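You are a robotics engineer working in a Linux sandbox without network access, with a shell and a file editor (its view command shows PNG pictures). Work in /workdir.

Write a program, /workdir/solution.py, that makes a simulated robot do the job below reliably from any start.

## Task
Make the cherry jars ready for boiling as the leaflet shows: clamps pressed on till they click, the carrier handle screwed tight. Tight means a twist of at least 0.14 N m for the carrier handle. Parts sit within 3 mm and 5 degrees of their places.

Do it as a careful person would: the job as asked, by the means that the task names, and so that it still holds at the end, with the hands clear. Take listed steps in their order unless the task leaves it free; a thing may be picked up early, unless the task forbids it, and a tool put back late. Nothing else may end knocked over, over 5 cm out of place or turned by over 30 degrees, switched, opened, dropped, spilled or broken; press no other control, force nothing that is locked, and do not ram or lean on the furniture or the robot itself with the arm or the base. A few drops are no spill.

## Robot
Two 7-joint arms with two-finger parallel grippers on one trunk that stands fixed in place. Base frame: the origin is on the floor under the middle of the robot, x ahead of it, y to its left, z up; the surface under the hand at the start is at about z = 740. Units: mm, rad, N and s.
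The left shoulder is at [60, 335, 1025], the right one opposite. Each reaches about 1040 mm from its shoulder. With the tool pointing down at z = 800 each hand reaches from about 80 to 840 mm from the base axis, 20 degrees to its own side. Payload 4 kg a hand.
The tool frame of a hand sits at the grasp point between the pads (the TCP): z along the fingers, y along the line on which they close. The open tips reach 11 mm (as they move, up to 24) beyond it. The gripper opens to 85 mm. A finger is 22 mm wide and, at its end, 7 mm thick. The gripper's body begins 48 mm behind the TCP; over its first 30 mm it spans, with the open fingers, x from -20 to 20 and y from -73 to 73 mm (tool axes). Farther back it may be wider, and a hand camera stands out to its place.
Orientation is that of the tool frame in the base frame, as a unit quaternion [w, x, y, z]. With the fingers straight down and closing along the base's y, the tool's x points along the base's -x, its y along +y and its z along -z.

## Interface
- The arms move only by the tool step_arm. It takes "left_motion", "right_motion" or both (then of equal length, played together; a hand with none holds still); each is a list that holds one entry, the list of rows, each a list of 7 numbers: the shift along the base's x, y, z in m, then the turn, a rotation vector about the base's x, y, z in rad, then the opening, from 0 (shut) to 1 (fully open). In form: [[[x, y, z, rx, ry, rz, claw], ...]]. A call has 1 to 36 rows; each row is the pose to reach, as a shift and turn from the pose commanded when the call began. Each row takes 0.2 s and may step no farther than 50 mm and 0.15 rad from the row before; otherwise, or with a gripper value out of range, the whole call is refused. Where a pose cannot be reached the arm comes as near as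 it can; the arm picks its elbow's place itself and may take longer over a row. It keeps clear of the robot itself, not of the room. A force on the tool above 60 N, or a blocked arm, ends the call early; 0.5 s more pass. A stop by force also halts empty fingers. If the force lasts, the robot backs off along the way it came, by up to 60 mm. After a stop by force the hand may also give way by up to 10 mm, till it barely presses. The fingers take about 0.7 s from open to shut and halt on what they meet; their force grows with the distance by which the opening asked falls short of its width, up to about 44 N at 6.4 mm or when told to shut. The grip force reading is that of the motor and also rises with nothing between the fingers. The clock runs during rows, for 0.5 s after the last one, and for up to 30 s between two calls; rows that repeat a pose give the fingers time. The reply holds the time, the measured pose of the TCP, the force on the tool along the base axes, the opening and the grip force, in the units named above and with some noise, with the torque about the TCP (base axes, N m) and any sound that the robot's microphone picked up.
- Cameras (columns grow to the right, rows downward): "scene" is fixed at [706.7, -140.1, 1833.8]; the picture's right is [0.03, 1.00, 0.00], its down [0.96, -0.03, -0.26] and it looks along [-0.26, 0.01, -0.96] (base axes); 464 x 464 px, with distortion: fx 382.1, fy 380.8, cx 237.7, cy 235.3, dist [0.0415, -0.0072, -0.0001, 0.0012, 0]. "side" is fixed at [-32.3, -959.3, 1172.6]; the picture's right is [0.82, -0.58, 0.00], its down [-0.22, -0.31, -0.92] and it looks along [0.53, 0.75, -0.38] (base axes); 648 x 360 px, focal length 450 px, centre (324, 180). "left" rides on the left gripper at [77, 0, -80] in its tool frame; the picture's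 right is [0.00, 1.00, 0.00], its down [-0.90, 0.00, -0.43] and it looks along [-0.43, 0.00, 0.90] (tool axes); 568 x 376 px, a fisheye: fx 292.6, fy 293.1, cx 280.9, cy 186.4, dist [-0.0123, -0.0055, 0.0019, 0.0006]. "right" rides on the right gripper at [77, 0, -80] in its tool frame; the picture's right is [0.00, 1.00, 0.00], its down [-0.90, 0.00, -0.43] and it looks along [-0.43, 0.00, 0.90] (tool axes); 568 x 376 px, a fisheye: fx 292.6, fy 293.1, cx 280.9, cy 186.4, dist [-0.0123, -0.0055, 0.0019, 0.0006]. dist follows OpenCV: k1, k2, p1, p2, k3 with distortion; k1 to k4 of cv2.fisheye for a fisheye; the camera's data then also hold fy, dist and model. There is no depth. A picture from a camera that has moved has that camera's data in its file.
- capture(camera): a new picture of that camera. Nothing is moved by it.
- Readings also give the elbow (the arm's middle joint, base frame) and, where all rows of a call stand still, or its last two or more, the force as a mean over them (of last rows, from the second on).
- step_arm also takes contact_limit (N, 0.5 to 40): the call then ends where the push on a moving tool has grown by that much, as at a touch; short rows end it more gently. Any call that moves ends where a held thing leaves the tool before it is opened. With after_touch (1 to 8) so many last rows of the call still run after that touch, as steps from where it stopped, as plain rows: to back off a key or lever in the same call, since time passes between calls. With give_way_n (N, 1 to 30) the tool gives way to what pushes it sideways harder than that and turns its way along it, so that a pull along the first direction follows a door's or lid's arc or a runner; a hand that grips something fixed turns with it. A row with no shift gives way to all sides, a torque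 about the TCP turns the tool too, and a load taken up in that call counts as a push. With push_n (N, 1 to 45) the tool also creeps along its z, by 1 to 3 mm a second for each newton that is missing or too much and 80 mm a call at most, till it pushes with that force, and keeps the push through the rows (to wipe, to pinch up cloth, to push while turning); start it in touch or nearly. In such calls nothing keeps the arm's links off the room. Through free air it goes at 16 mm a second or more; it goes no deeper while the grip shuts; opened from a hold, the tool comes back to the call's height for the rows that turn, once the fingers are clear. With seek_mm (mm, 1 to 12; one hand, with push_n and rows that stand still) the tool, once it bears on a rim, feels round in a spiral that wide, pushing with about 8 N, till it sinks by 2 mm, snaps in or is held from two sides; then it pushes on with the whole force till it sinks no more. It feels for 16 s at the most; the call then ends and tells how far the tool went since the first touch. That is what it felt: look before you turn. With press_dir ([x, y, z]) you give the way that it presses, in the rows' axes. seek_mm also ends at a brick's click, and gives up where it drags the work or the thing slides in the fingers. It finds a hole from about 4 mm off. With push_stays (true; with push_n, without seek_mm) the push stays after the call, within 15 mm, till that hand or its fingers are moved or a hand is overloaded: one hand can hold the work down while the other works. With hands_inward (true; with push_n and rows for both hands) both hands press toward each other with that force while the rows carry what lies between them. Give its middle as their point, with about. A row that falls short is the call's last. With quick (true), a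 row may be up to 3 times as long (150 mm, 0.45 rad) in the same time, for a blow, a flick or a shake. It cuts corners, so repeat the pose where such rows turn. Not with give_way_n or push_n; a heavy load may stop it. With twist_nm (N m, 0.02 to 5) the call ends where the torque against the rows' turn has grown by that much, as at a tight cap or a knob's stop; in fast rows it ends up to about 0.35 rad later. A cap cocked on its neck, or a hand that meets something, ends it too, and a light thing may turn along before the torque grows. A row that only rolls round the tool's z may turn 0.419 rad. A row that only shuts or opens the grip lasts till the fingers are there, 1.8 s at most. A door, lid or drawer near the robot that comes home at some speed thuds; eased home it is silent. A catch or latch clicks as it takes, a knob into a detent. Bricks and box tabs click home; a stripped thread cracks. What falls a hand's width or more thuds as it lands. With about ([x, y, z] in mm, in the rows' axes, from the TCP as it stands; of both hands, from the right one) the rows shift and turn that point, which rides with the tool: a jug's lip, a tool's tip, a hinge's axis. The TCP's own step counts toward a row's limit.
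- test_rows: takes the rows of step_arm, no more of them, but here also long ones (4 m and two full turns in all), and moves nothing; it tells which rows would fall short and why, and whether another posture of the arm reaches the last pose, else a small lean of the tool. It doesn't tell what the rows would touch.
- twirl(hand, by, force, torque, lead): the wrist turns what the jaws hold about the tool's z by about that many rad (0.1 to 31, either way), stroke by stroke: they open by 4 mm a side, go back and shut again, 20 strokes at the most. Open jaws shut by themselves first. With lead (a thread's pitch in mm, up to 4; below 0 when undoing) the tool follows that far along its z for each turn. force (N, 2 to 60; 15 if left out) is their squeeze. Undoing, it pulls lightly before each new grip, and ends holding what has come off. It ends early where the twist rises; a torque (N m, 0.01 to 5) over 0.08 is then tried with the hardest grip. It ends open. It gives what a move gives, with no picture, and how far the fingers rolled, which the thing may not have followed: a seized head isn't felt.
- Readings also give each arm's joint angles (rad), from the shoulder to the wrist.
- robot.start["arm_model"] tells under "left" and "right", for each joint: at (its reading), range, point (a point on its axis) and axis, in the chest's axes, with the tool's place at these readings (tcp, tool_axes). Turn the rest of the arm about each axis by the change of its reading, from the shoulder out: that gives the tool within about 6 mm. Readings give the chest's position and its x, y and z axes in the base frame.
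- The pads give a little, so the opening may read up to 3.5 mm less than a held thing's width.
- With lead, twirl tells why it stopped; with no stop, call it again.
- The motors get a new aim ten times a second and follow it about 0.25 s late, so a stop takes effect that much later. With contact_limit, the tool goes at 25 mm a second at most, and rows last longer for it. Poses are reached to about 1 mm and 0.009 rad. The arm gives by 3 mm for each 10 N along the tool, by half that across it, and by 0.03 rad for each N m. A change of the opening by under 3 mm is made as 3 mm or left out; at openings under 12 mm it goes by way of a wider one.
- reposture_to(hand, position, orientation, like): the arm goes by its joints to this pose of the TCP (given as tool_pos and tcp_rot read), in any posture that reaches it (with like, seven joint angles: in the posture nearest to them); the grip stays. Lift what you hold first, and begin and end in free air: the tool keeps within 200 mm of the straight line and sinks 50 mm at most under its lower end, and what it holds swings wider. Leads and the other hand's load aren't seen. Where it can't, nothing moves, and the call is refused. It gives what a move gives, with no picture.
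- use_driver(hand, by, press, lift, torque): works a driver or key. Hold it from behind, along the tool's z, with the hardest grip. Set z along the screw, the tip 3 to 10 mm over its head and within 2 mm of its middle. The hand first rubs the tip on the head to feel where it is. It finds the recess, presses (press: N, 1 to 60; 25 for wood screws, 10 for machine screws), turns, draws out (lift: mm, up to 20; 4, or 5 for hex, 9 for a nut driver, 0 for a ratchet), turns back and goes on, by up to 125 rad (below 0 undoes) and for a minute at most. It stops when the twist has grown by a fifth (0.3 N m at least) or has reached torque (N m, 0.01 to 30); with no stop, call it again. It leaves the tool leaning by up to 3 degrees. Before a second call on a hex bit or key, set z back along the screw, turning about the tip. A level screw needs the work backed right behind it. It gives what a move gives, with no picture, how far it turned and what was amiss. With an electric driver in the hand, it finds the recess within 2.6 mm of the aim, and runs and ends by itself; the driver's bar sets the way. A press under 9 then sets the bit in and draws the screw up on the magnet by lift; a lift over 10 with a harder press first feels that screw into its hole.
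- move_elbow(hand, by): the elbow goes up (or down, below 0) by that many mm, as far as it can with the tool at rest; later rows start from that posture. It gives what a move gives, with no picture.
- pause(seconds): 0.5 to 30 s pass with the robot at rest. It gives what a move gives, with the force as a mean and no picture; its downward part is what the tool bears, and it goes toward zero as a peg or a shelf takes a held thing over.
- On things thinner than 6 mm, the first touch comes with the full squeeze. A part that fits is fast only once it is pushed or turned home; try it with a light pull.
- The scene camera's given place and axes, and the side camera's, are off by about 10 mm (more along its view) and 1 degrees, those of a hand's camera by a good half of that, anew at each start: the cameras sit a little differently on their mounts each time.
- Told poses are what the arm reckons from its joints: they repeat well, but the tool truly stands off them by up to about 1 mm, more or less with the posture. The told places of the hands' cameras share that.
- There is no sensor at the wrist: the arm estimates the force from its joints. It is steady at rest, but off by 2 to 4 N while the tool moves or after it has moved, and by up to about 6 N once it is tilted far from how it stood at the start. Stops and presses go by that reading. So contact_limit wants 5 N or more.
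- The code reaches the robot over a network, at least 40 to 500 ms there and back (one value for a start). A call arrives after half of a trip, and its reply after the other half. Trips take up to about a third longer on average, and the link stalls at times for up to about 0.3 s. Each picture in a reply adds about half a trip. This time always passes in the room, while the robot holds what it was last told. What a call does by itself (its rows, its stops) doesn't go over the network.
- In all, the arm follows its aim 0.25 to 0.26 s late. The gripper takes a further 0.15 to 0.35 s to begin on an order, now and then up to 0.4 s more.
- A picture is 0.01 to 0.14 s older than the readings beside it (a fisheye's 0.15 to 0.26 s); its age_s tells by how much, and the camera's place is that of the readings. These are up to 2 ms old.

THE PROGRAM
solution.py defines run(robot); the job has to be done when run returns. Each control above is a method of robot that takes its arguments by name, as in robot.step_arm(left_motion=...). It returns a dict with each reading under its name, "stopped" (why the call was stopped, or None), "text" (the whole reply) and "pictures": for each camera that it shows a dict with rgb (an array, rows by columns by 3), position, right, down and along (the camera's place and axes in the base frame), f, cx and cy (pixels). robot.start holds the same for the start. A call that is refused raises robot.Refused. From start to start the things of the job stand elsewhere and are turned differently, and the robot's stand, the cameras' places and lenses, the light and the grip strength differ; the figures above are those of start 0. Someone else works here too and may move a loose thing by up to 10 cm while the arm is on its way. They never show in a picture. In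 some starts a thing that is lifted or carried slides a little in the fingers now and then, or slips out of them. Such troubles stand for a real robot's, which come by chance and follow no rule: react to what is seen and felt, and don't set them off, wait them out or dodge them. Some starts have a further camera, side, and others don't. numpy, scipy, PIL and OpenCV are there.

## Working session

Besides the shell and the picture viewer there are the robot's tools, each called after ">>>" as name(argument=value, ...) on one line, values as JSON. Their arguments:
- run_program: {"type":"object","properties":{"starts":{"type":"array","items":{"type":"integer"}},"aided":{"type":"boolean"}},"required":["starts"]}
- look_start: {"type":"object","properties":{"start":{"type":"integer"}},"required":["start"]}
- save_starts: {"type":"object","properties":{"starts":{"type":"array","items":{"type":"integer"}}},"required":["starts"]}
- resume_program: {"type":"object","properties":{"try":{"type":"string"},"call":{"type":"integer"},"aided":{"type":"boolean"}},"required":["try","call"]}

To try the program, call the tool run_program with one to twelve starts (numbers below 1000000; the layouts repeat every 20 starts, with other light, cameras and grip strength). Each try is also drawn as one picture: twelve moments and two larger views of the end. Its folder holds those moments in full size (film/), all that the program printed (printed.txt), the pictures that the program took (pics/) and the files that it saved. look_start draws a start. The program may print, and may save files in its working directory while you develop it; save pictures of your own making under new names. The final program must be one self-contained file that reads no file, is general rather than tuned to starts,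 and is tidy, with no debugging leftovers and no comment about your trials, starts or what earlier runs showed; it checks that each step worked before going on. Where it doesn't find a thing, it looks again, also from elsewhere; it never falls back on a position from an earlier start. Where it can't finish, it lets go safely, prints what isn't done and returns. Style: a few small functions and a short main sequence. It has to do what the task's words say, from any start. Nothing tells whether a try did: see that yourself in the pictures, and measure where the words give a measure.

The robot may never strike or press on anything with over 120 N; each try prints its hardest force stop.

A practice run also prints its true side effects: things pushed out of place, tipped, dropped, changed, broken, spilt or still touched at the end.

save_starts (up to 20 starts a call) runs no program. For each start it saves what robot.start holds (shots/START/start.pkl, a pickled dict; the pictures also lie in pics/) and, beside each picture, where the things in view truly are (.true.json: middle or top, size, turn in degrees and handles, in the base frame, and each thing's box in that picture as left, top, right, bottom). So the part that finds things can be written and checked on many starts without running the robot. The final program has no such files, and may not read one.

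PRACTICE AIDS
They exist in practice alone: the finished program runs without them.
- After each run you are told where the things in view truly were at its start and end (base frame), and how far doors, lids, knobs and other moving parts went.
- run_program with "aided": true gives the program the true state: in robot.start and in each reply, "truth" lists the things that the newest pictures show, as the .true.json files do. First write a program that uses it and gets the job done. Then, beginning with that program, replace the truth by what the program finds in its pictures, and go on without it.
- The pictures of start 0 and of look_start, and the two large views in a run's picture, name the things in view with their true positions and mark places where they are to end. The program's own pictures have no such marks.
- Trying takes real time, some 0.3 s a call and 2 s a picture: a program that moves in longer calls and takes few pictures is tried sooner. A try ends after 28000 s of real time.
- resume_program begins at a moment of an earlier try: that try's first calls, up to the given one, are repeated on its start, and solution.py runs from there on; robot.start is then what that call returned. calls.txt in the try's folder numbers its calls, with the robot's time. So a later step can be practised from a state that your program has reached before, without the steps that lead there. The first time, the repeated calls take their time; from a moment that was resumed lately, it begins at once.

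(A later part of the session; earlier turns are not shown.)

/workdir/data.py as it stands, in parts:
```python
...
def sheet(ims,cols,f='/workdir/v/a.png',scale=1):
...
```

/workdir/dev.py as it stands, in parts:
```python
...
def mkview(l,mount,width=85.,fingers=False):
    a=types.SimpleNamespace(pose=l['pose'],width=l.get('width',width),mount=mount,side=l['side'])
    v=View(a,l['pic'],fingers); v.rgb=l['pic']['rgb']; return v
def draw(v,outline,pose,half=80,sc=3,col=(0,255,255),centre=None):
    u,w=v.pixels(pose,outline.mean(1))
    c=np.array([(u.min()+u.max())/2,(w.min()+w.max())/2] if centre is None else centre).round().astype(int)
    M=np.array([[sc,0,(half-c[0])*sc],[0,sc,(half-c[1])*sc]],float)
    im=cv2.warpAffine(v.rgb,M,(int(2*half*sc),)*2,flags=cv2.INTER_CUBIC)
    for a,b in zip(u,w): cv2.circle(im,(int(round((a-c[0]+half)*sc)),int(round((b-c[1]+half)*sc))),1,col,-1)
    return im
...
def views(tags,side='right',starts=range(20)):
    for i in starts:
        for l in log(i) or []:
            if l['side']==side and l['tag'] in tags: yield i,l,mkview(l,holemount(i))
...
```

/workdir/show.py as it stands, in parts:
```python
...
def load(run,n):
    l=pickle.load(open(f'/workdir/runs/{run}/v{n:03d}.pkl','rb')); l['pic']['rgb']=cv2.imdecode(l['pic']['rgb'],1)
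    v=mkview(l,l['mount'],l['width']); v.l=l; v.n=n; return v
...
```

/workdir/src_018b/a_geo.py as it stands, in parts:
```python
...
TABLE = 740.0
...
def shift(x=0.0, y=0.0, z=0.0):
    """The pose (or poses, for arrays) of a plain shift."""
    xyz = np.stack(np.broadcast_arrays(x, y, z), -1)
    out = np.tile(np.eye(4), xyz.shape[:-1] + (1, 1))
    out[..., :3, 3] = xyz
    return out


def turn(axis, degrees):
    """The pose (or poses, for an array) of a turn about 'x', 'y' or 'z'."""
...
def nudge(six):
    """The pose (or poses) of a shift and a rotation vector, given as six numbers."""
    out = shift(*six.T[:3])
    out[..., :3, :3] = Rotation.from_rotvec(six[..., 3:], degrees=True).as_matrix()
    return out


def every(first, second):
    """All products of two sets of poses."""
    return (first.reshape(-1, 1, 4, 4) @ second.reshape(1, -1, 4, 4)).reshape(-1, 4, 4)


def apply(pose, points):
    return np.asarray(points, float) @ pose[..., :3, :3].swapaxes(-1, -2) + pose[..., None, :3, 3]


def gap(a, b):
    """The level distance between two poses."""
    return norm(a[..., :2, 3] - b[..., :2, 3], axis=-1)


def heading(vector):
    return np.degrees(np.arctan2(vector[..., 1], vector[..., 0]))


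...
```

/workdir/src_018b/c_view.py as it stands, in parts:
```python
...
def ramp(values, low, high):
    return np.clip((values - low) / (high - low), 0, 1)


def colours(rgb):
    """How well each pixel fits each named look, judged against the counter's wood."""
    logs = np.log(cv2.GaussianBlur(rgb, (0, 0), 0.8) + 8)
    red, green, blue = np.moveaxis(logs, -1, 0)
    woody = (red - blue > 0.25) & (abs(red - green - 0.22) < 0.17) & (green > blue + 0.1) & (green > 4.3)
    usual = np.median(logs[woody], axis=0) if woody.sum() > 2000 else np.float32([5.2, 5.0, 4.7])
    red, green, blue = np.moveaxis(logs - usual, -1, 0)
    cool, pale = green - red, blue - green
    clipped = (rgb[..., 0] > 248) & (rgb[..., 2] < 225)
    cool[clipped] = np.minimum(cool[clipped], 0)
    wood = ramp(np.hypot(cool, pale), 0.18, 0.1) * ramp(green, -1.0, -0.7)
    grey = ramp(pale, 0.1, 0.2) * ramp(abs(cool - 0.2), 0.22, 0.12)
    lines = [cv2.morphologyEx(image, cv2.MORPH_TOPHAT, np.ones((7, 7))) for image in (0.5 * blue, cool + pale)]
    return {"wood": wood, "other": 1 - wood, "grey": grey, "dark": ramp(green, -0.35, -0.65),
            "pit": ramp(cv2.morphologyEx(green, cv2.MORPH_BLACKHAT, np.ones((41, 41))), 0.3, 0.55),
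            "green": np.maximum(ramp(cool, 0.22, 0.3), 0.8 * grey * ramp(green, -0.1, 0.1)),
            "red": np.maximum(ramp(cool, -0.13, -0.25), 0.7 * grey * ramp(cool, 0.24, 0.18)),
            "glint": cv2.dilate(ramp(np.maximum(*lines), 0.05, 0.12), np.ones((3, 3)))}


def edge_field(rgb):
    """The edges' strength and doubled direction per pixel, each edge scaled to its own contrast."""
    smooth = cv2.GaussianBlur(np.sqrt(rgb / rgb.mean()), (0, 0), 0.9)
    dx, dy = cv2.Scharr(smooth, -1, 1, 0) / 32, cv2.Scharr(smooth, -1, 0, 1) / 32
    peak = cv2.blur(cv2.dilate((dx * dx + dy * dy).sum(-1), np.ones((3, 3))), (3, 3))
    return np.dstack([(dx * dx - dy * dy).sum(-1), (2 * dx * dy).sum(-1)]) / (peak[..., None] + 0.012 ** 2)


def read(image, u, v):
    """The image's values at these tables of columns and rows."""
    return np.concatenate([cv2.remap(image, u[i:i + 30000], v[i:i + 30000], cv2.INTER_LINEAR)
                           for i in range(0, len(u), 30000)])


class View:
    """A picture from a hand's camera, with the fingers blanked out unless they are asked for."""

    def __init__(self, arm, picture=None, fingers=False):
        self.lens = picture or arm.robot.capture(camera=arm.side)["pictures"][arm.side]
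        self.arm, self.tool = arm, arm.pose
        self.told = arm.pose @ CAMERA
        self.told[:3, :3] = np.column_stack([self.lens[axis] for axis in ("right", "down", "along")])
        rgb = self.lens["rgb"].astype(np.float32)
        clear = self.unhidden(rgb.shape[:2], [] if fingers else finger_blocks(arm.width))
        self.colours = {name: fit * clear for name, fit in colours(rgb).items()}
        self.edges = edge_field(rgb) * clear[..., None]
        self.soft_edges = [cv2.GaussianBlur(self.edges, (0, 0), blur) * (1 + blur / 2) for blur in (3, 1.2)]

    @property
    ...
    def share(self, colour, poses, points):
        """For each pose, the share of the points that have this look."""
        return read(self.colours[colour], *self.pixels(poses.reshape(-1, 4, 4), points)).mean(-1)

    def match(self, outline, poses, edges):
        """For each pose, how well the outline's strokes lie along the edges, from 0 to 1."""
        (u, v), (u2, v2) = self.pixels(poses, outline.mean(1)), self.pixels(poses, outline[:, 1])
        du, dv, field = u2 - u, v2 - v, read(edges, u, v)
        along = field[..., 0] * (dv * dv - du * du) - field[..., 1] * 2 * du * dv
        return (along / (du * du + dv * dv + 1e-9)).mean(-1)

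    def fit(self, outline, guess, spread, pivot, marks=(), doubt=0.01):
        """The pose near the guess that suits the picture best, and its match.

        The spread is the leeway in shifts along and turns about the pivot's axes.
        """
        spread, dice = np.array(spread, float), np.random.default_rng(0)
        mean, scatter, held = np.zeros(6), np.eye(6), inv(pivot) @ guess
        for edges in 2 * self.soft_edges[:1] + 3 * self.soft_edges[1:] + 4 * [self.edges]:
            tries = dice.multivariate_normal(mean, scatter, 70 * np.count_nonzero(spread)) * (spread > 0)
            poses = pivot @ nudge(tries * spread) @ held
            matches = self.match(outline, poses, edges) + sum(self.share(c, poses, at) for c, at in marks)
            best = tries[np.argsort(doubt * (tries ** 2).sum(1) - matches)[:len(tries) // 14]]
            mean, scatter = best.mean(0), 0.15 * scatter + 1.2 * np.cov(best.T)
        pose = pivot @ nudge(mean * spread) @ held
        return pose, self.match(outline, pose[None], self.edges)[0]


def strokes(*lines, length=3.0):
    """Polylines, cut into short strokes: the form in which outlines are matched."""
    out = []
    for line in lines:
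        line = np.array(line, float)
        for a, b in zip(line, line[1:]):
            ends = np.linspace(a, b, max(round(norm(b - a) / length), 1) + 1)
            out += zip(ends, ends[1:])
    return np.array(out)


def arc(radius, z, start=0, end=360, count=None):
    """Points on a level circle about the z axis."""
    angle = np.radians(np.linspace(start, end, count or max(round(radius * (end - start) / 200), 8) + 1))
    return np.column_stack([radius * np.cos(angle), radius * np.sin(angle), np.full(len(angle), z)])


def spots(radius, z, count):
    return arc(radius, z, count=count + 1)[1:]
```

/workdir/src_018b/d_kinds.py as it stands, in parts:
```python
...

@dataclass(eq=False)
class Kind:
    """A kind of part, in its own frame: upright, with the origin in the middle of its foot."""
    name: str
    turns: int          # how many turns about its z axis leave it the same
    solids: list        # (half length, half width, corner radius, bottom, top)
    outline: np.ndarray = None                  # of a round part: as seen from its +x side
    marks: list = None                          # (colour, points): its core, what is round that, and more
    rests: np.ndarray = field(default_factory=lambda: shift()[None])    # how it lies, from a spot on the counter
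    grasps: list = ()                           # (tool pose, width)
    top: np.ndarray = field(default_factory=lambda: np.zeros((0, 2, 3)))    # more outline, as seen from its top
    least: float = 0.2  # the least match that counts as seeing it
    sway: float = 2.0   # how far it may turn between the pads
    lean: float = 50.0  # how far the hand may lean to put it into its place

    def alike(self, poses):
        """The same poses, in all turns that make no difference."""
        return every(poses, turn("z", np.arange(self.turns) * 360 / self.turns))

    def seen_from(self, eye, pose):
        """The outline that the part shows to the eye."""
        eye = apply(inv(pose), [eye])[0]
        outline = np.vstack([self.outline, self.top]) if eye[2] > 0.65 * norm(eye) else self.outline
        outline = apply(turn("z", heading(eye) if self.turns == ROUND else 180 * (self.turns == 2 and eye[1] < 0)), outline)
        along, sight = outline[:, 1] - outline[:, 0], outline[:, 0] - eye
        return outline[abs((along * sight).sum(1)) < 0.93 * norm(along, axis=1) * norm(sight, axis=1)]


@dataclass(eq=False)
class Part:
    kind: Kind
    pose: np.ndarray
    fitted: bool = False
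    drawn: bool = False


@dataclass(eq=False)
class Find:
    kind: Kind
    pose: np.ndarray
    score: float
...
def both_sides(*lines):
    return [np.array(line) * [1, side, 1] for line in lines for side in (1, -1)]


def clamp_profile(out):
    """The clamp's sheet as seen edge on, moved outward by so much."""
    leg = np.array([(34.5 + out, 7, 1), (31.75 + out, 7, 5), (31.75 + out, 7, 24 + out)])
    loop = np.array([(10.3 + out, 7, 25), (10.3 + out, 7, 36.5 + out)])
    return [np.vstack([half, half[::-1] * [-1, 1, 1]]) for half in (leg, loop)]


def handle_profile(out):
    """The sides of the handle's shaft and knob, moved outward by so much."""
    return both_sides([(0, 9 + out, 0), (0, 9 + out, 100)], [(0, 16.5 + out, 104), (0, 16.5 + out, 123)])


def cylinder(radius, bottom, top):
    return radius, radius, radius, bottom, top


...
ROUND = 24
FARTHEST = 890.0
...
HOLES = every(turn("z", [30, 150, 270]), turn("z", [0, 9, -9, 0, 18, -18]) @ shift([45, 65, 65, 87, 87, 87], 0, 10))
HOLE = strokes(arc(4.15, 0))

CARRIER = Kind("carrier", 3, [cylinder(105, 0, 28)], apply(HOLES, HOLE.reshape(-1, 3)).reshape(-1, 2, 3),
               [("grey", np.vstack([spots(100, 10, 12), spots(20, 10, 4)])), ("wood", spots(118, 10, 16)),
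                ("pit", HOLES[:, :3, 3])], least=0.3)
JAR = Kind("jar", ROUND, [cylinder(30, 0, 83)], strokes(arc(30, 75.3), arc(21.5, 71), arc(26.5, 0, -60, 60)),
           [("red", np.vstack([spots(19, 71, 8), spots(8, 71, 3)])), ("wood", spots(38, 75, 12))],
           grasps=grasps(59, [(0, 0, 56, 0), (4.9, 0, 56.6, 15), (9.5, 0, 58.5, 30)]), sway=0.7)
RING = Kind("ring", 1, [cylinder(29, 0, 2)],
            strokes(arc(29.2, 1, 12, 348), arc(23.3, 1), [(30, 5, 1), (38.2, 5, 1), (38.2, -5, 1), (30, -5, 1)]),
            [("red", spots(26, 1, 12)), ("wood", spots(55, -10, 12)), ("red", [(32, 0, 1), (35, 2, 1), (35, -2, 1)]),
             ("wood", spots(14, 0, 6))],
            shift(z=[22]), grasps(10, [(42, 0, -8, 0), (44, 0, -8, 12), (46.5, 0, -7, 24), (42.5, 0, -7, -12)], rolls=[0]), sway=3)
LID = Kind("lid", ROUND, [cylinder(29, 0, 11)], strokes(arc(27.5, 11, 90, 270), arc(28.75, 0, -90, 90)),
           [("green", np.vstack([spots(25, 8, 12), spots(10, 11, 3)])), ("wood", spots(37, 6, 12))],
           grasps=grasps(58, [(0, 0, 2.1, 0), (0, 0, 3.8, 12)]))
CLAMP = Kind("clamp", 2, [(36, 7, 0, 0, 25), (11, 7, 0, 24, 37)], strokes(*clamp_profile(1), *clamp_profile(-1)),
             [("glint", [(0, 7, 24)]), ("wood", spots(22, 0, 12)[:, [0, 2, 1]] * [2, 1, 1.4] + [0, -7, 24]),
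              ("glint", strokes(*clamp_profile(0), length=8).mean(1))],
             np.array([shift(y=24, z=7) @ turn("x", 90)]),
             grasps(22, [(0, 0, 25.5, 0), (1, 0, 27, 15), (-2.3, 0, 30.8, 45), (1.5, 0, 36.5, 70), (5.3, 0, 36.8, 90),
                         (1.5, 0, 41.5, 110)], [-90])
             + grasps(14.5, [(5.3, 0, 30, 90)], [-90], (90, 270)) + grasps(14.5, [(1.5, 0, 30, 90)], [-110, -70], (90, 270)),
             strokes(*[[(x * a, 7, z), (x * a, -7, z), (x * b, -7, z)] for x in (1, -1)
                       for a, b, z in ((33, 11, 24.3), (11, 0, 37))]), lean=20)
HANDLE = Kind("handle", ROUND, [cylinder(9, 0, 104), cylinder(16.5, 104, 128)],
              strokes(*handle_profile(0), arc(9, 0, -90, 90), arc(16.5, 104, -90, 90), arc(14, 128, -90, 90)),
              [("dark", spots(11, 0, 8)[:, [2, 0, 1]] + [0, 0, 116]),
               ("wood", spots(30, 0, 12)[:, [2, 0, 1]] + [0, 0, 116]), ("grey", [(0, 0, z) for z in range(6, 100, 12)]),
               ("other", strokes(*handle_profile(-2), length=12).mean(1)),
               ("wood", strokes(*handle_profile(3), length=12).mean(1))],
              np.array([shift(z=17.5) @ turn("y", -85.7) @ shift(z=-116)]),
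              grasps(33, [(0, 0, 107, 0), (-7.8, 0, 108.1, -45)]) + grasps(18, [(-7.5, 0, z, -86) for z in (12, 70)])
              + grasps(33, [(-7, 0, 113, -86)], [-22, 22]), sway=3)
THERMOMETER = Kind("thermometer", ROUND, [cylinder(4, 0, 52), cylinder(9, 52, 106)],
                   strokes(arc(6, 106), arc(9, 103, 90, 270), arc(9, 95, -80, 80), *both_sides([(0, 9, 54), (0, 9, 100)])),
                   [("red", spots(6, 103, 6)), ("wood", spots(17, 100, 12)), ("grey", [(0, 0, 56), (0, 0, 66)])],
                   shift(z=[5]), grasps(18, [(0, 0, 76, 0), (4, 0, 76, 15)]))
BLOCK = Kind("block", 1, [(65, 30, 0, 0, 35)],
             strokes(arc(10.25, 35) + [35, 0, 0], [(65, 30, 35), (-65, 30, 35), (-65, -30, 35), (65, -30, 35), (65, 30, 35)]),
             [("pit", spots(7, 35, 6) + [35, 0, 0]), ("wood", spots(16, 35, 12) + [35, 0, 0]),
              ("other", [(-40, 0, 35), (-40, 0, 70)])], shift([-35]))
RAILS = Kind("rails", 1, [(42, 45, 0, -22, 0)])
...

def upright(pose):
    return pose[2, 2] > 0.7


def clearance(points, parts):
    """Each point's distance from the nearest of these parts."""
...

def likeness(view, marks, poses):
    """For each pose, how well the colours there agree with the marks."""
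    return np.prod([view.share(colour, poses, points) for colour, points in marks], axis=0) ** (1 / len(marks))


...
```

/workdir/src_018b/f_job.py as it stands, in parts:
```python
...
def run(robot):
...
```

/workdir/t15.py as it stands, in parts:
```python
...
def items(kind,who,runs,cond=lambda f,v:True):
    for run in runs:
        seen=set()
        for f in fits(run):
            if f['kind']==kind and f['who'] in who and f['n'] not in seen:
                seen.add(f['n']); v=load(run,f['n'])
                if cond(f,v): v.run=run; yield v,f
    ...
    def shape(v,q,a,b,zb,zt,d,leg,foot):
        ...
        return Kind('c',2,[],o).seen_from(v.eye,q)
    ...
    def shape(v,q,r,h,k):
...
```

```bash
cd /workdir && python - <<'E'
import re
p='src/c_view.py'; s=open(p).read()
s=s.replace('''    def __init__(self, arm, picture=None, fingers=False):
        self.lens = picture or arm.robot.capture(camera=arm.side)["pictures"][arm.side]
''','''    def __init__(self, arm, fingers=False):
        self.lens = arm.robot.capture(camera=arm.side)["pictures"][arm.side]
''')
s=s.replace('''        self.edges = edge_field(rgb) * clear[..., None]
        self.soft_edges = [cv2.GaussianBlur(self.edges, (0, 0), blur) * (1 + blur / 2) for blur in (3, 1.2)]
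''','''        sharp = edge_field(rgb) * clear[..., None]
        self.edges = [sharp] + [cv2.GaussianBlur(sharp, (0, 0), blur) * (1 + blur / 2) for blur in (1.2, 3)]
''')
s=s.replace('''    def match(self, outline, poses, edges):''','''    def match(self, outline, poses, softness=0):''')
s=s.replace('''read(edges, u, v)''','''read(self.edges[softness], u, v)''')
a=s.index('    def fit(self'); b=s.index('def strokes')
s=s[:a].rstrip()+'''


def fit(sights, guess, spread, pivot, marks=(), doubt=0.01):
    """The pose near the guess that best suits these pairs of a view and an outline, and its match.

    The spread is the leeway in shifts along and turns about the pivot's axes.
    """
    spread, dice = np.array(spread, float), np.random.default_rng(0)
    mean, scatter, held = np.zeros(6), np.eye(6), inv(pivot) @ guess
    for softness in (2, 2, 1, 1, 1, 0, 0, 0, 0):
        tries = dice.multivariate_normal(mean, scatter, 70 * np.count_nonzero(spread)) * (spread > 0)
        poses = pivot @ nudge(tries * spread) @ held
        merit = np.mean([view.match(outline, poses, softness) + sum(view.share(c, poses, at) for c, at in marks)
                         for view, outline in sights], axis=0)
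        best = tries[np.argsort(doubt * (tries ** 2).sum(1) - merit)[:len(tries) // 14]]
        mean, scatter = best.mean(0), 0.15 * scatter + 1.2 * np.cov(best.T)
    pose = pivot @ nudge(mean * spread) @ held
    return pose, np.mean([view.match(outline, pose[None]) for view, outline in sights])


'''+s[b:]
open(p,'w').write(s)

p='src/d_kinds.py'; s=open(p).read()
a=s.index('@dataclass(eq=False)\nclass Kind'); b=s.index('@dataclass(eq=False)\nclass Part')
s=s[:a]+'''@dataclass(eq=False)
class Aspect:
    """How a part looks from its top or from its side."""
    outline: np.ndarray     # of a round part: with the eye toward its +x
    marks: list             # (colour, points): its core, what is round that, and more


@dataclass(eq=False)
class Kind:
    """A kind of part, in its own frame: upright, with the origin in the middle of its foot."""
    name: str
    turns: int              # how many turns about its z axis leave it the same
    solids: list            # (half length, half width, corner radius, bottom, top)
    top: Aspect = None
    side: Aspect = None
    rests: list = field(default_factory=lambda: [shift()])  # how it can lie on the counter, the usual way first
    grasps: list = ()       # (tool pose, width)
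    least: float = 0.2      # the least match that counts as seeing it
    sway: float = 2.0       # how far it may turn between the pads
    lean: float = 50.0      # how far the hand may lean to put it into its place

    def alike(self, poses):
        """The same poses, in all turns that make no difference."""
        return every(poses, turn("z", np.arange(self.turns) * 360 / self.turns))

    def middle(self, poses):
        return poses @ shift(z=self.solids[-1][4] / 2)

    def from_above(self, pose):
        return self.top if upright(pose) or not self.side else self.side

    def seen_from(self, view, pose):
        """The view, and the outline that the part shows in it."""
        eye = apply(inv(pose), [view.eye])[0]
        over = eye - [0, 0, self.solids[-1][4]]
        aspect = self.top if over[2] > 0.55 * norm(over) or not self.side else self.side
        facing = heading(eye) if self.turns == ROUND else 180 * (self.turns == 2 and eye[1] < 0)
        outline = apply(turn("z", facing), aspect.outline)
        along, sight = outline[:, 1] - outline[:, 0], outline[:, 0] - eye
        return view, outline[abs((along * sight).sum(1)) < 0.93 * norm(along, axis=1) * norm(sight, axis=1)]


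'''+s[b:]
a=s.index('CARRIER = Kind'); b=s.index('def upright')
s=s[:a]+'''CARRIER = Kind(
    "carrier", 3, [cylinder(105, 0, 10)],
    Aspect(apply(HOLES, HOLE.reshape(-1, 3)).reshape(-1, 2, 3),
           [("grey", np.vstack([spots(100, 10, 12), spots(20, 10, 4)])), ("wood", spots(118, 10, 16)),
            ("pit", HOLES[:, :3, 3])]),
    least=0.3)
JAR = Kind(
    "jar", ROUND, [cylinder(30, 0, 83)],
    Aspect(strokes(arc(30, 75.3), arc(21.5, 71), arc(26.5, 0, -60, 60)),
           [("red", np.vstack([spots(19, 71, 8), spots(8, 71, 3)])), ("wood", spots(38, 75, 12))]),
    Aspect(strokes(*both_sides([(0, 23, 6), (0, 23, 68)], [(0, 27, 2), (0, 27, 70)]), arc(22.5, 71, -80, 80),
                   arc(22.5, 4, -80, 80), arc(22.5, 83, -80, 80)),
           [("red", across([-18, 18], [10, 24, 38, 52, 66])), ("wood", across([-36, 36], [5, 28, 52, 75])),
            ("wood", across([-12, 12], [-14, 96])), ("red", across([-10, 10], [10, 66]))]),
    [shift(), shift(z=28.7) @ turn("y", -87.6) @ shift(z=-41)],
    grasps(59, [(0, 0, 56, 0), (4.9, 0, 56.6, 15), (9.5, 0, 58.5, 30)]) + grasps(54, [(-7.8, 0, 40, -45)]),
    sway=0.7)
RING = Kind(
    "ring", 1, [cylinder(29, 0, 2)],
    Aspect(strokes(arc(29.2, 1, 12, 348), arc(23.3, 1), [(30, 5, 1), (38.2, 5, 1), (38.2, -5, 1), (30, -5, 1)]),
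           [("red", spots(26, 1, 12)), ("wood", spots(55, -10, 12)), ("red", [(32, 0, 1), (35, 2, 1), (35, -2, 1)]),
            ("wood", spots(14, 0, 6))]),
    rests=[shift(z=22), shift()],
    grasps=grasps(10, [(42, 0, -8, 0), (44, 0, -8, 12), (46.5, 0, -7, 24), (42.5, 0, -7, -12)], rolls=[0]),
    sway=3)
LID = Kind(
    "lid", ROUND, [cylinder(29, 0, 11)],
    Aspect(strokes(arc(27.5, 11, 90, 270), arc(28.75, 0, -90, 90)),
           [("green", np.vstack([spots(25, 8, 12), spots(10, 11, 3)])), ("wood", spots(37, 6, 12))]),
    grasps=grasps(58, [(0, 0, 2.1, 0), (0, 0, 3.8, 12)]))
CLAMP = Kind(
    "clamp", 2, [(36, 7, 0, 0, 25), (11, 7, 0, 24, 37)],
    Aspect(strokes(*clamp_top(1), *clamp_top(-1)),
           [("grey", [(x, y, 24.3) for x in (-28, -18, 18, 28) for y in (-3, 3)]),
            ("wood", [(x, y, 24.3) for x in (-42, -25, 25, 42) for y in (-16, 16)]),
            ("grey", [(x, y, 36.7) for x in (-6, 6) for y in (-3, 3)])]),
    Aspect(strokes(*clamp_profile(1), *clamp_profile(-1)),
           [("glint", [(0, 7, 24)]), ("wood", spots(22, 0, 12)[:, [0, 2, 1]] * [2, 1, 1.4] + [0, -7, 24]),
            ("glint", strokes(*clamp_profile(0), length=8).mean(1))]),
    [shift(y=24, z=7) @ turn("x", 90), shift()],
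    grasps(22, [(0, 0, 25.5, 0), (1, 0, 27, 15), (-2.3, 0, 30.8, 45), (1.5, 0, 36.5, 70), (5.3, 0, 36.8, 90),
                (1.5, 0, 41.5, 110)], [-90])
    + grasps(14.5, [(5.3, 0, 30, 90)], [-90], (90, 270)) + grasps(14.5, [(1.5, 0, 30, 90)], [-110, -70], (90, 270)),
    lean=20)
HANDLE = Kind(
    "handle", ROUND, [cylinder(9, 0, 104), cylinder(16.5, 104, 128)],
    Aspect(strokes(arc(14, 128), arc(7.1, 128), arc(16.2, 104, -80, 80), *both_sides([(0, 9, 0), (0, 9, 50)]),
                   arc(9, 0, -90, 90)),
           [("dark", np.vstack([spots(14, 118, 8), spots(3, 128, 3)])), ("wood", spots(30, 116, 12))]),
    Aspect(strokes(*handle_profile(0), arc(9, 0, -90, 90), arc(16.5, 104, -90, 90), arc(14, 128, -90, 90)),
           [("dark", spots(11, 0, 8)[:, [2, 0, 1]] + [0, 0, 116]),
            ("wood", spots(30, 0, 12)[:, [2, 0, 1]] + [0, 0, 116]), ("grey", across([0], range(6, 100, 12))),
            ("other", strokes(*handle_profile(-2), length=12).mean(1)),
            ("wood", strokes(*handle_profile(3), length=12).mean(1))]),
    [shift(z=17.5) @ turn("y", -85.7) @ shift(z=-116), shift()],
    grasps(33, [(0, 0, 107, 0), (-7.8, 0, 108.1, -45)]) + grasps(18, [(-7.5, 0, z, -86) for z in (12, 70)])
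    + grasps(33, [(-7, 0, 113, -86)], [-22, 22]),
    sway=2)
THERMOMETER = Kind(
    "thermometer", ROUND, [cylinder(4, 0, 52), cylinder(9, 52, 106)],
    Aspect(strokes(arc(6, 106), arc(9, 103, 90, 270), arc(9, 95, -80, 80), *both_sides([(0, 9, 54), (0, 9, 100)])),
           [("red", spots(6, 103, 6)), ("wood", spots(17, 100, 12)), ("grey", across([0], [56, 66]))]),
    Aspect(strokes(*both_sides([(0, 4, 2), (0, 4, 50)], [(0, 9, 54), (0, 9, 102)]), arc(9, 52, -80, 80),
                   arc(9, 95, -80, 80), arc(7, 106, -80, 80)),
           [("red", across([-5, 5], [98, 103])), ("wood", across([-15, 15], [60, 80, 100])),
            ("grey", across([-3, 3], [58, 72, 86]))]),
    [shift(z=5), shift(z=9) @ turn("y", -90) @ shift(z=-100)],
    grasps(18, [(0, 0, 76, 0), (4, 0, 76, 15)]) + grasps(18, [(1, 0, 76, -45)]))
BLOCK = Kind(
    "block", 1, [(65, 30, 0, 0, 35)],
    Aspect(strokes(arc(10.25, 35) + [35, 0, 0], [(65, 30, 35), (-65, 30, 35), (-65, -30, 35), (65, -30, 35), (65, 30, 35)]),
           [("pit", spots(7, 35, 6) + [35, 0, 0]), ("wood", spots(16, 35, 12) + [35, 0, 0]),
            ("other", [(-40, 0, 35), (-40, 0, 70)])]),
    rests=[shift(-35)])
RAILS = Kind("rails", 1, [(42, 45, 0, -22, 0)])
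NEEDED = [CARRIER, BLOCK, HANDLE] + 3 * [JAR, RING, LID, CLAMP]


'''+s[b:]
s=s.replace('''def handle_profile(out):''','''def clamp_top(end):
    """One half of the clamp as seen from its top."""
    lines = [[(10.8, 6.7, 24.3), (32.4, 6.7, 24.3), (32.4, -6.7, 24.3), (10.8, -6.7, 24.3)],
             [(0, 6.7, 36.7), (10.8, 6.7, 36.7), (10.8, -6.7, 36.7), (0, -6.7, 36.7)],
             [(0, 6.7, 24.3), (10.8, 6.7, 24.3)], [(33, 6.7, 22.3), (33, 6.7, 5), (33.8, 6.7, 1)]]
    return [np.array(line) * [end, 1, 1] for line in lines]


def handle_profile(out):''')
s=s.replace('''def cylinder(radius''','''def across(ys, zs):
    """A grid of points in the plane through a round part's axis that faces the eye."""
    return np.array([(0, y, z) for y in ys for z in zs])


def cylinder(radius''')
a=s.index('def likeness')
s=s[:a]+'''def likeness(views, marks, poses):
    """For each pose, how well the colours there agree with the marks."""
    shares = [view.share(colour, poses, points) for colour, points in marks for view in views]
    return np.prod(shares, axis=0) ** (1 / len(shares))


def locate(views, kind, guess, leeway=3.0, tilt=0.0):
    """The pose of a part near the guess, and how well its outline matches; without tilt it rests as guessed."""
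    aspect = kind.from_above(guess)
    turning = leeway * (kind.turns < ROUND or not upright(guess))
    pivot = shift(*apply(guess, aspect.outline.mean((0, 1))[None])[0])
    sights = [kind.seen_from(view, guess) for view in views]
    return fit(sights, guess, [leeway, leeway, tilt / 2, tilt, tilt, turning], pivot, aspect.marks[2:])


def sighting(views, kind, guess, leeway=3.0, tilt=0.0):
    """Like locate, but the colour of the part's core counts in the score."""
    pose, match = locate(views, kind, guess, leeway, tilt)
    return pose, match * (1 + likeness(views, kind.from_above(guess).marks[:1], pose)[0]) / 2


def search(views, kind, rest, middle, radius):
    """The parts of this kind, resting like this, that the views may show near this place."""
    steps, marks = np.arange(-radius, radius + 1, 3.0), kind.from_above(rest).marks
    grid = shift(middle[0] + steps[:, None], middle[1] + steps, TABLE).reshape(-1, 4, 4)
    core, around = (likeness(views, [(colour, apply(rest, points))], grid) for colour, points in marks[:2])
    likely = np.argsort(-core * around)[:min(800, 1 + np.sum((core > 0.55) & (around > 0.4)))]
    poses = every(grid[likely], turn("z", np.arange(0, 360 / kind.turns if upright(rest) else 360, 4)) @ rest)
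    alike = likeness(views, marks, poses)
    poses, found = poses[np.argsort(-alike)[:min(3000, np.sum(alike > 0.55))]], []
    if len(poses):
        promise = likeness(views, marks, poses) + 0.5 * views[0].match(kind.from_above(rest).outline, poses, 2)
        poses = poses[np.argsort(-promise)]
    while len(poses) and len(found) < 5:
        pose, match = locate(views, kind, poses[0])
        found.append(Find(kind, pose, match * likeness(views, marks, poses[0])[0] ** 3, views[0].eye))
        poses = poses[gap(poses @ inv(rest), poses[0] @ inv(rest)) > 30]
    return found


def pick_out(finds, wanted, known):
    """The wanted parts among the finds: the best attested first, and none in line with a known part."""
    def attested(find):
        others = [f for f in finds if f.kind is find.kind and norm(f.eye - find.eye) > 50]
        return find.score + 0.9 * max([f.score for f in others if gap(f.pose, find.pose) < 12], default=0)

    parts, wanted = [], list(wanted)
    for find in sorted(finds, key=attested, reverse=True):
        core = apply(find.pose, find.kind.from_above(find.pose).marks[0][1]).mean(0)
        sight = np.linspace(find.eye, find.eye + (core - find.eye) * (find.eye[2] - TABLE) / (find.eye[2] - core[2]), 100)
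        free = clearance(sight, [p for p in known + parts if p.kind is not BLOCK]).min() > 3
        if find.kind in wanted and attested(find) > 0.15 and core[0] < FARTHEST and free:
            parts.append(Part(find.kind, find.pose)); parts[-1].sc=attested(find)
            wanted.remove(find.kind)
    return parts
'''
open(p,'w').write(s)

p='dev.py'; s=open(p).read()
s=s.replace('''    a=types.SimpleNamespace(pose=l['pose'],width=l.get('width',width),mount=mount,side=l['side'])
    v=View(a,l['pic'],fingers)''','''    a=types.SimpleNamespace(pose=l['pose'],width=l.get('width',width),mount=mount,side=l['side'],robot=types.SimpleNamespace(capture=lambda camera:{'pictures':{camera:l['pic']}}))
    v=View(a,fingers)''')
open(p,'w').write(s)
E
cat > t16.py <<'E'
from show import *
from t15 import items,R
def tune2(shape,p,I,spread,rounds=3,rng=1.5):
    poses=[q for v,q in I]
    for it in range(rounds):
        F=[fit([(v,shape(v,q,**p))],q,spread,shift(*q[:3,3])) for (v,_),q in zip(I,poses)]; poses=[f[0] for f in F]
        print(p,np.percentile([f[1] for f in F],[0,10,50,100]).round(2),flush=True)
        if it==rounds-1: break
        for k in list(p):
            c=p[k]+np.linspace(-rng,rng,9)
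            sc=[sum(v.match(shape(v,q,**{**p,k:x}),q[None])[0] for (v,_),q in zip(I,poses)) for x in c]
            p[k]=round(float(c[np.argmax(sc)]),2)
    return p,poses
if __name__=='__main__':
    I=[]
    for n in range(19,45):
        v=load('018_start25',n)
        F=search([v],JAR,JAR.rests[1],(520,-20),120)
        if F: f=max(F,key=lambda f:f.score); print(n,f.pose[:3,3].round(1),heading(f.pose[:3,2]).round(),round(f.score,2),[round(v.share(c,f.pose,p)[0],2) for c,p in JAR.side.marks]); I.append((v,f.pose))
    sheet([draw(v,JAR.seen_from(v,q)[1],q,60,3) for v,q in I[:8]],4)
E
OMP_NUM_THREADS=1 python t16.py
```

```text
19 [508.7  15.7 767. ] -162.0 0.15 [np.float32(0.57), np.float32(0.99), np.float32(1.0), np.float32(0.92)]
21 [506.5  16.1 767. ] -167.0 0.07 [np.float32(0.41), np.float32(1.0), np.float32(1.0), np.float32(0.39)]
27 [446.4 -17.4 767. ] 30.0 0.04 [np.float32(0.23), np.float32(1.0), np.float32(1.0), np.float32(0.89)]
34 [683.  -20.4 767. ] -179.0 0.02 [np.float32(0.63), np.float32(0.5), np.float32(1.0), np.float32(0.68)]
35 [677.9 -40.7 767. ] 180.0 0.01 [np.float32(0.42), np.float32(0.87), np.float32(1.0), np.float32(0.57)]
36 [678.  -40.5 767. ] 163.0 0.04 [np.float32(0.37), np.float32(1.0), np.float32(0.99), np.float32(0.84)]
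37 [514.3  21.  767. ] -161.0 0.1 [np.float32(0.3), np.float32(1.0), np.float32(1.0), np.float32(0.61)]
38 [519.5  22.2 767. ] -164.0 0.09 [np.float32(0.21), np.float32(1.0), np.float32(1.0), np.float32(0.8)]
43 [447.  -17.6 767. ] 31.0 0.02 [np.float32(0.19), np.float32(1.0), np.float32(1.0), np.float32(0.52)]
44 [509.4  16.8 767. ] -161.0 0.18 [np.float32(0.55), np.float32(1.0), np.float32(1.0), np.float32(0.68)]
```

View /workdir/v/a.png

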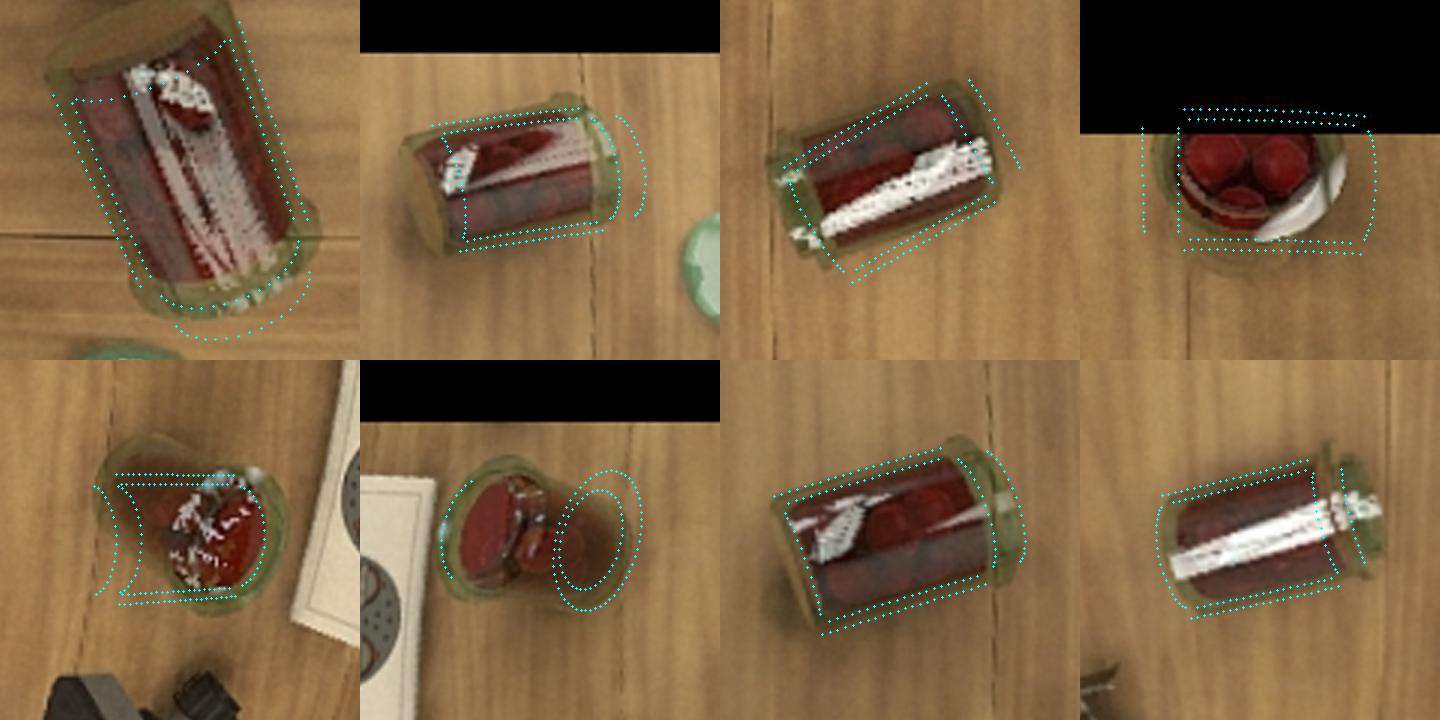

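```bash
cd /workdir && cat > t17.py <<'E'
from t16 import *
V=[load('018_start25',n) for n in (19,21,22,27,29,30,35,37,38,43,44)]
print([(v.n,v.l['side']) for v in V])
q=shift(517,20,740)@turn('z',-161+180)@JAR.rests[1]
W=[v for v in V if v.n in (19,37,44)]
for i in range(3):
    q,m=fit([JAR.seen_from(v,q) for v in W],q,[4,4,0,0,0,4],shift(*JAR.middle(q)[:3,3])); print(q[:3,3].round(1),heading(q[:3,2]).round(1),m)
def shape(v,q,r,R,z0,z1,rc,zt,rn,zf,zb):
    o=strokes(*both_sides([(0,r,6),(0,r,66)],[(0,R,2),(0,R,68)]),arc(rc,z1,-80,80),arc(rc,z0,-80,80),arc(rn,zt,-80,80),arc(30,zf,50,90),arc(30,zf,-90,-50),*both_sides([(0,rn,78),(0,rn,82)]),arc(R,zb,60,300))
    return Kind('c',ROUND,[cylinder(1,0,1)],Aspect(o,[])).seen_from(v,q)[1]
I=[(v,q) for v in V if v.n in (19,21,22,27,37,38,43,44)]
p,P=tune2(shape,dict(r=23,R=27,z0=4,z1=71,rc=22.5,zt=83,rn=22.5,zf=76,zb=0),I,[3,3,0,0,0,2],4,2)
for (v,_),q in zip(I,P):
    g=apply(turn('z',heading(apply(inv(q),[v.eye])[0])),across([-18,-9,0,9,18],[10,24,38,52,64]))
    print(v.n,q[:3,3].round(1),{c:round(float(v.share(c,q,g)[0]),2) for c in v.colours})
sheet([draw(v,shape(v,q,**p),q,60,3) for (v,_),q in zip(I,P)],4)
E
OMP_NUM_THREADS=1 python t17.py
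```

```text
[(19, 'right'), (21, 'left'), (22, 'left'), (27, 'right'), (29, 'left'), (30, 'left'), (35, 'right'), (37, 'left'), (38, 'left'), (43, 'right'), (44, 'right')]
[547.3  30.3 767. ] -159.9 0.1368223
[540.7  29.4 767. ] -158.5 0.17522122
[529.2  23.5 767. ] -160.6 0.29612207
{'r': 23, 'R': 27, 'z0': 4, 'z1': 71, 'rc': 22.5, 'zt': 83, 'rn': 22.5, 'zf': 76, 'zb': 0} [0.3  0.33 0.39 0.51]
{'r': 23.0, 'R': 27.0, 'z0': 4.0, 'z1': 71.5, 'rc': 21.5, 'zt': 83.0, 'rn': 23.0, 'zf': 78.0, 'zb': -0.5} [0.41 0.41 0.46 0.53]
{'r': 23.0, 'R': 27.0, 'z0': 3.5, 'z1': 72.0, 'rc': 21.5, 'zt': 85.0, 'rn': 22.0, 'zf': 78.0, 'zb': -2.5} [0.42 0.42 0.5  0.54]
{'r': 23.0, 'R': 27.0, 'z0': 3.0, 'z1': 71.5, 'rc': 22.5, 'zt': 86.0, 'rn': 21.5, 'zf': 79.0, 'zb': -3.5} [0.46 0.47 0.51 0.55]
19 [517.4  19.3 767. ] {'wood': 0.18, 'other': 0.82, 'grey': 0.13, 'dark': 0.69, 'pit': 0.76, 'green': 0.1, 'red': 0.4, 'glint': 0.36}
21 [517.1  21.6 767. ] {'wood': 0.18, 'other': 0.82, 'grey': 0.27, 'dark': 0.59, 'pit': 0.72, 'green': 0.1, 'red': 0.43, 'glint': 0.57}
22 [516.6  21.4 767. ] {'wood': 0.04, 'other': 0.96, 'grey': 0.33, 'dark': 0.61, 'pit': 0.69, 'green': 0.22, 'red': 0.42, 'glint': 0.41}
27 [517.5  19.5 767. ] {'wood': 0.05, 'other': 0.95, 'grey': 0.32, 'dark': 0.67, 'pit': 0.7, 'green': 0.21, 'red': 0.33, 'glint': 0.53}
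37 [517.2  21.5 767. ] {'wood': 0.16, 'other': 0.84, 'grey': 0.18, 'dark': 0.7, 'pit': 0.78, 'green': 0.06, 'red': 0.4, 'glint': 0.58}
38 [515.7  21.6 767. ] {'wood': 0.01, 'other': 0.99, 'grey': 0.37, 'dark': 0.59, 'pit': 0.66, 'green': 0.2, 'red': 0.33, 'glint': 0.19}
43 [517.3  19.4 767. ] {'wood': 0.03, 'other': 0.97, 'grey': 0.38, 'dark': 0.61, 'pit': 0.64, 'green': 0.27, 'red': 0.23, 'glint': 0.38}
44 [517.   19.2 767. ] {'wood': 0.19, 'other': 0.81, 'grey': 0.23, 'dark': 0.6, 'pit': 0.67, 'green': 0.1, 'red': 0.4, 'glint': 0.28}
```

View /workdir/v/a.png

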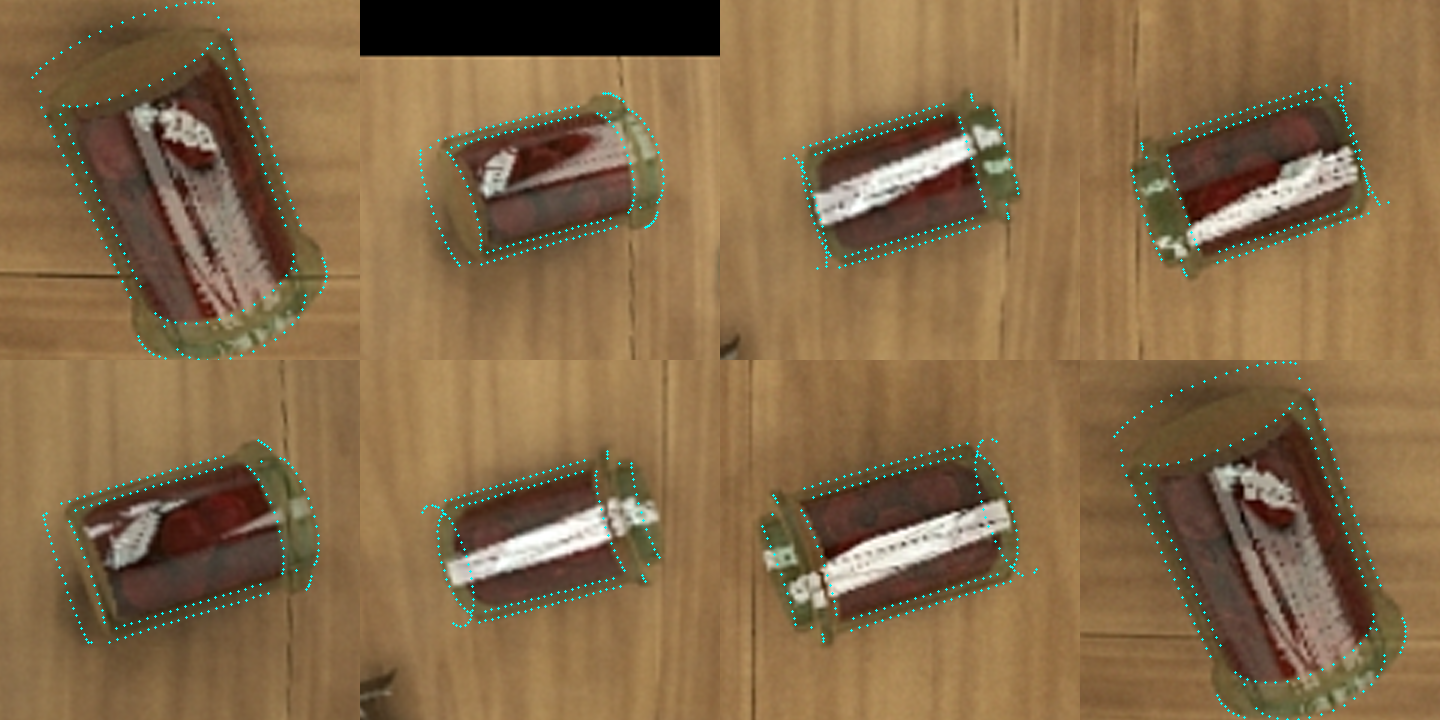

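```bash
cd /workdir && python - <<'E'
p='src/c_view.py'; s=open(p).read()
a=s.index('    return {"wood": wood'); b=s.index('def edge_field')
s=s[:a]+'''    dark = ramp(green, -0.35, -0.65)
    reddish = np.maximum(ramp(cool, -0.13, -0.25), 0.7 * grey * ramp(cool, 0.24, 0.18))
    return {"wood": wood, "other": 1 - wood, "grey": grey, "dark": dark, "red": reddish,
            "cherry": np.maximum(reddish, 0.8 * np.maximum(dark, grey)),
            "pit": ramp(cv2.morphologyEx(green, cv2.MORPH_BLACKHAT, np.ones((41, 41))), 0.3, 0.55),
            "green": np.maximum(ramp(cool, 0.22, 0.3), 0.8 * grey * ramp(green, -0.1, 0.1)),
            "glint": cv2.dilate(ramp(np.maximum(*lines), 0.05, 0.12), np.ones((3, 3)))}


'''+s[b:]
open(p,'w').write(s)
p='src/d_kinds.py'; s=open(p).read()
a=s.index('    Aspect(strokes(*both_sides([(0, 23, 6)'); b=s.index('    [shift(), shift(z=28.7)')
s=s[:a]+'''    Aspect(strokes(*both_sides([(0, 23, 6), (0, 23, 66)], [(0, 27, 2), (0, 27, 68)], [(0, 22, 78), (0, 22, 82)],
                               arc(30, 76, 50, 90)),
                   arc(22, 2, -80, 80), arc(22, 70, -80, 80), arc(22, 83, -80, 80)),
           [("cherry", across([-17, 0, 17], [10, 28, 46, 64])),
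            ("wood", np.vstack([across([-36, 36], [5, 28, 52, 75]), across([-12, 12], [-16, 98])]))]),
'''+s[b:]
s=s.replace('''    while len(poses) and len(found) < 5:''','''    while len(poses) and len(found) < 7:''')
s=s.replace('''        poses = poses[gap(poses @ inv(rest), poses[0] @ inv(rest)) > 30]
''','''        reversed_ = poses[:, :3, 2] @ poses[0, :3, 2] < -0.9
        poses = poses[reversed_ | (gap(poses @ inv(rest), poses[0] @ inv(rest)) > 30)]
''')
open(p,'w').write(s)
E
cat > t17.py <<'E'
from t16 import *
for n in (19,21,22,27,37,38,43,44):
    v=load('018_start25',n)
    F=sorted(search([v],JAR,JAR.rests[1],(520,-20),120),key=lambda f:-f.score)
    print(n,[(f.pose[:2,3].round(),heading(f.pose[:3,2]).round(),round(float(f.score),2)) for f in F[:3]],[round(float(v.share(c,F[0].pose,p)[0]),2) for c,p in JAR.side.marks])
# standing clamp and handle marks
for K,nm in ((CLAMP,'clamp'),(HANDLE,'handle'),(THERMOMETER,'thermometer')):
  for v,f in list(items(nm,('look',),R,lambda f,v:upright(f['pose']) and f['match']>.25))[::(3 if K is CLAMP else 2)]:
    q,m=locate([v],K,f['pose'])
    rest=shift(*-q[:2,3],-TABLE)@q
    F=sorted(search([v],K,rest,q[:2,3],160),key=lambda f:-f.score)
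    print(nm,v.run[-2:],v.n,'%.2f'%m,(q-f['pose'])[:2,3].round(1),[round(float(v.share(c,q,p)[0]),2) for c,p in K.top.marks],[(int(gap(x.pose,q)),round(float(x.score),2)) for x in F[:2]])
E
OMP_NUM_THREADS=1 python t17.py
```

```text
19 [(array([516.,  19.]), np.float64(-161.0), 0.35), (array([447.,  -4.]), np.float64(18.0), 0.23), (array([420., -12.]), np.float64(17.0), 0.1)] [0.69, 0.96]
21 [(array([516.,  21.]), np.float64(-160.0), 0.39), (array([436.,  -6.]), np.float64(19.0), 0.31)] [0.62, 1.0]
22 [(array([513.,  21.]), np.float64(-161.0), 0.44), (array([447.,  -1.]), np.float64(17.0), 0.41), (array([670.,   8.]), np.float64(-134.0), 0.11)] [0.81, 1.0]
27 [(array([514.,  19.]), np.float64(-161.0), 0.42), (array([449.,  -3.]), np.float64(18.0), 0.4), (array([680., -24.]), np.float64(-164.0), 0.1)] [0.79, 1.0]
37 [(array([516.,  21.]), np.float64(-160.0), 0.46), (array([445.,  -3.]), np.float64(19.0), 0.39), (array([679., -44.]), np.float64(177.0), 0.13)] [0.73, 1.0]
38 [(array([515.,  21.]), np.float64(-162.0), 0.38), (array([448.,  -1.]), np.float64(17.0), 0.37), (array([605., -39.]), np.float64(30.0), 0.14)] [0.81, 1.0]
43 [(array([517.,  19.]), np.float64(-162.0), 0.39), (array([449.,  -3.]), np.float64(19.0), 0.38), (array([602., -26.]), np.float64(-3.0), 0.07)] [0.79, 1.0]
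44 [(array([515.,  19.]), np.float64(-161.0), 0.39), (array([447.,  -3.]), np.float64(17.0), 0.23), (array([419., -13.]), np.float64(17.0), 0.11)] [0.7, 0.96]
clamp 24 68 0.66 [ 0.1 -0.1] [1.0, 1.0, 1.0] [(0, 0.64)]
clamp 24 76 0.67 [-0.1 -0.2] [1.0, 0.88, 1.0] [(0, 0.59), (157, 0.09)]
clamp 26 60 0.68 [0.6 0.2] [1.0, 1.0, 1.0] [(0, 0.68), (134, 0.13)]
clamp 26 71 0.70 [-0.1 -0. ] [1.0, 0.8, 1.0] [(0, 0.61), (210, 0.05)]
clamp 27 64 0.69 [-0.   0.4] [1.0, 1.0, 1.0] [(0, 0.68), (131, 0.12)]
clamp 27 75 0.70 [-0.1  0.5] [1.0, 1.0, 1.0] [(0, 0.69), (131, 0.13)]
clamp 27 86 0.67 [ 0.1 -0.3] [1.0, 1.0, 1.0] [(0, 0.66)]
clamp 27 89 0.68 [ 0.2 -0.3] [1.0, 1.0, 1.0] [(0, 0.66)]
clamp 28 73 0.49 [-0.3  0. ] [0.75, 0.62, 1.0] [(0, 0.25), (99, 0.13)]
clamp 29 76 0.51 [-0.5  0.3] [1.0, 1.0, 0.8] [(0, 0.39), (128, 0.12)]
clamp 29 93 0.64 [ 0.1 -0. ] [1.0, 0.88, 1.0] [(0, 0.45)]
clamp 30 64 0.70 [-0.1  0.1] [1.0, 0.88, 1.0] [(0, 0.61), (84, 0.09)]
clamp 30 77 0.64 [0.3 0.1] [1.0, 1.0, 1.0] [(0, 0.64), (29, 0.03)]
handle 27 99 0.36 [-1.9 -0.8] [1.0, 0.01] [(148, 0.01), (178, 0.0)]
handle 29 102 0.53 [-0.4  0.4] [0.85, 0.42] [(0, 0.13), (32, 0.04)]
handle 30 88 0.44 [-0.1  0.3] [0.97, 0.37] [(0, 0.18), (43, 0.05)]
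thermometer 27 102 0.54 [ 0. -0.] [1.0, 0.87, 0.88] [(0, 0.4)]
thermometer 29 105 0.53 [-0.1 -0.1] [1.0, 0.92, 1.0] [(0, 0.49)]
thermometer 30 91 0.57 [0. 0.] [1.0, 0.83, 1.0] [(0, 0.53)]
```

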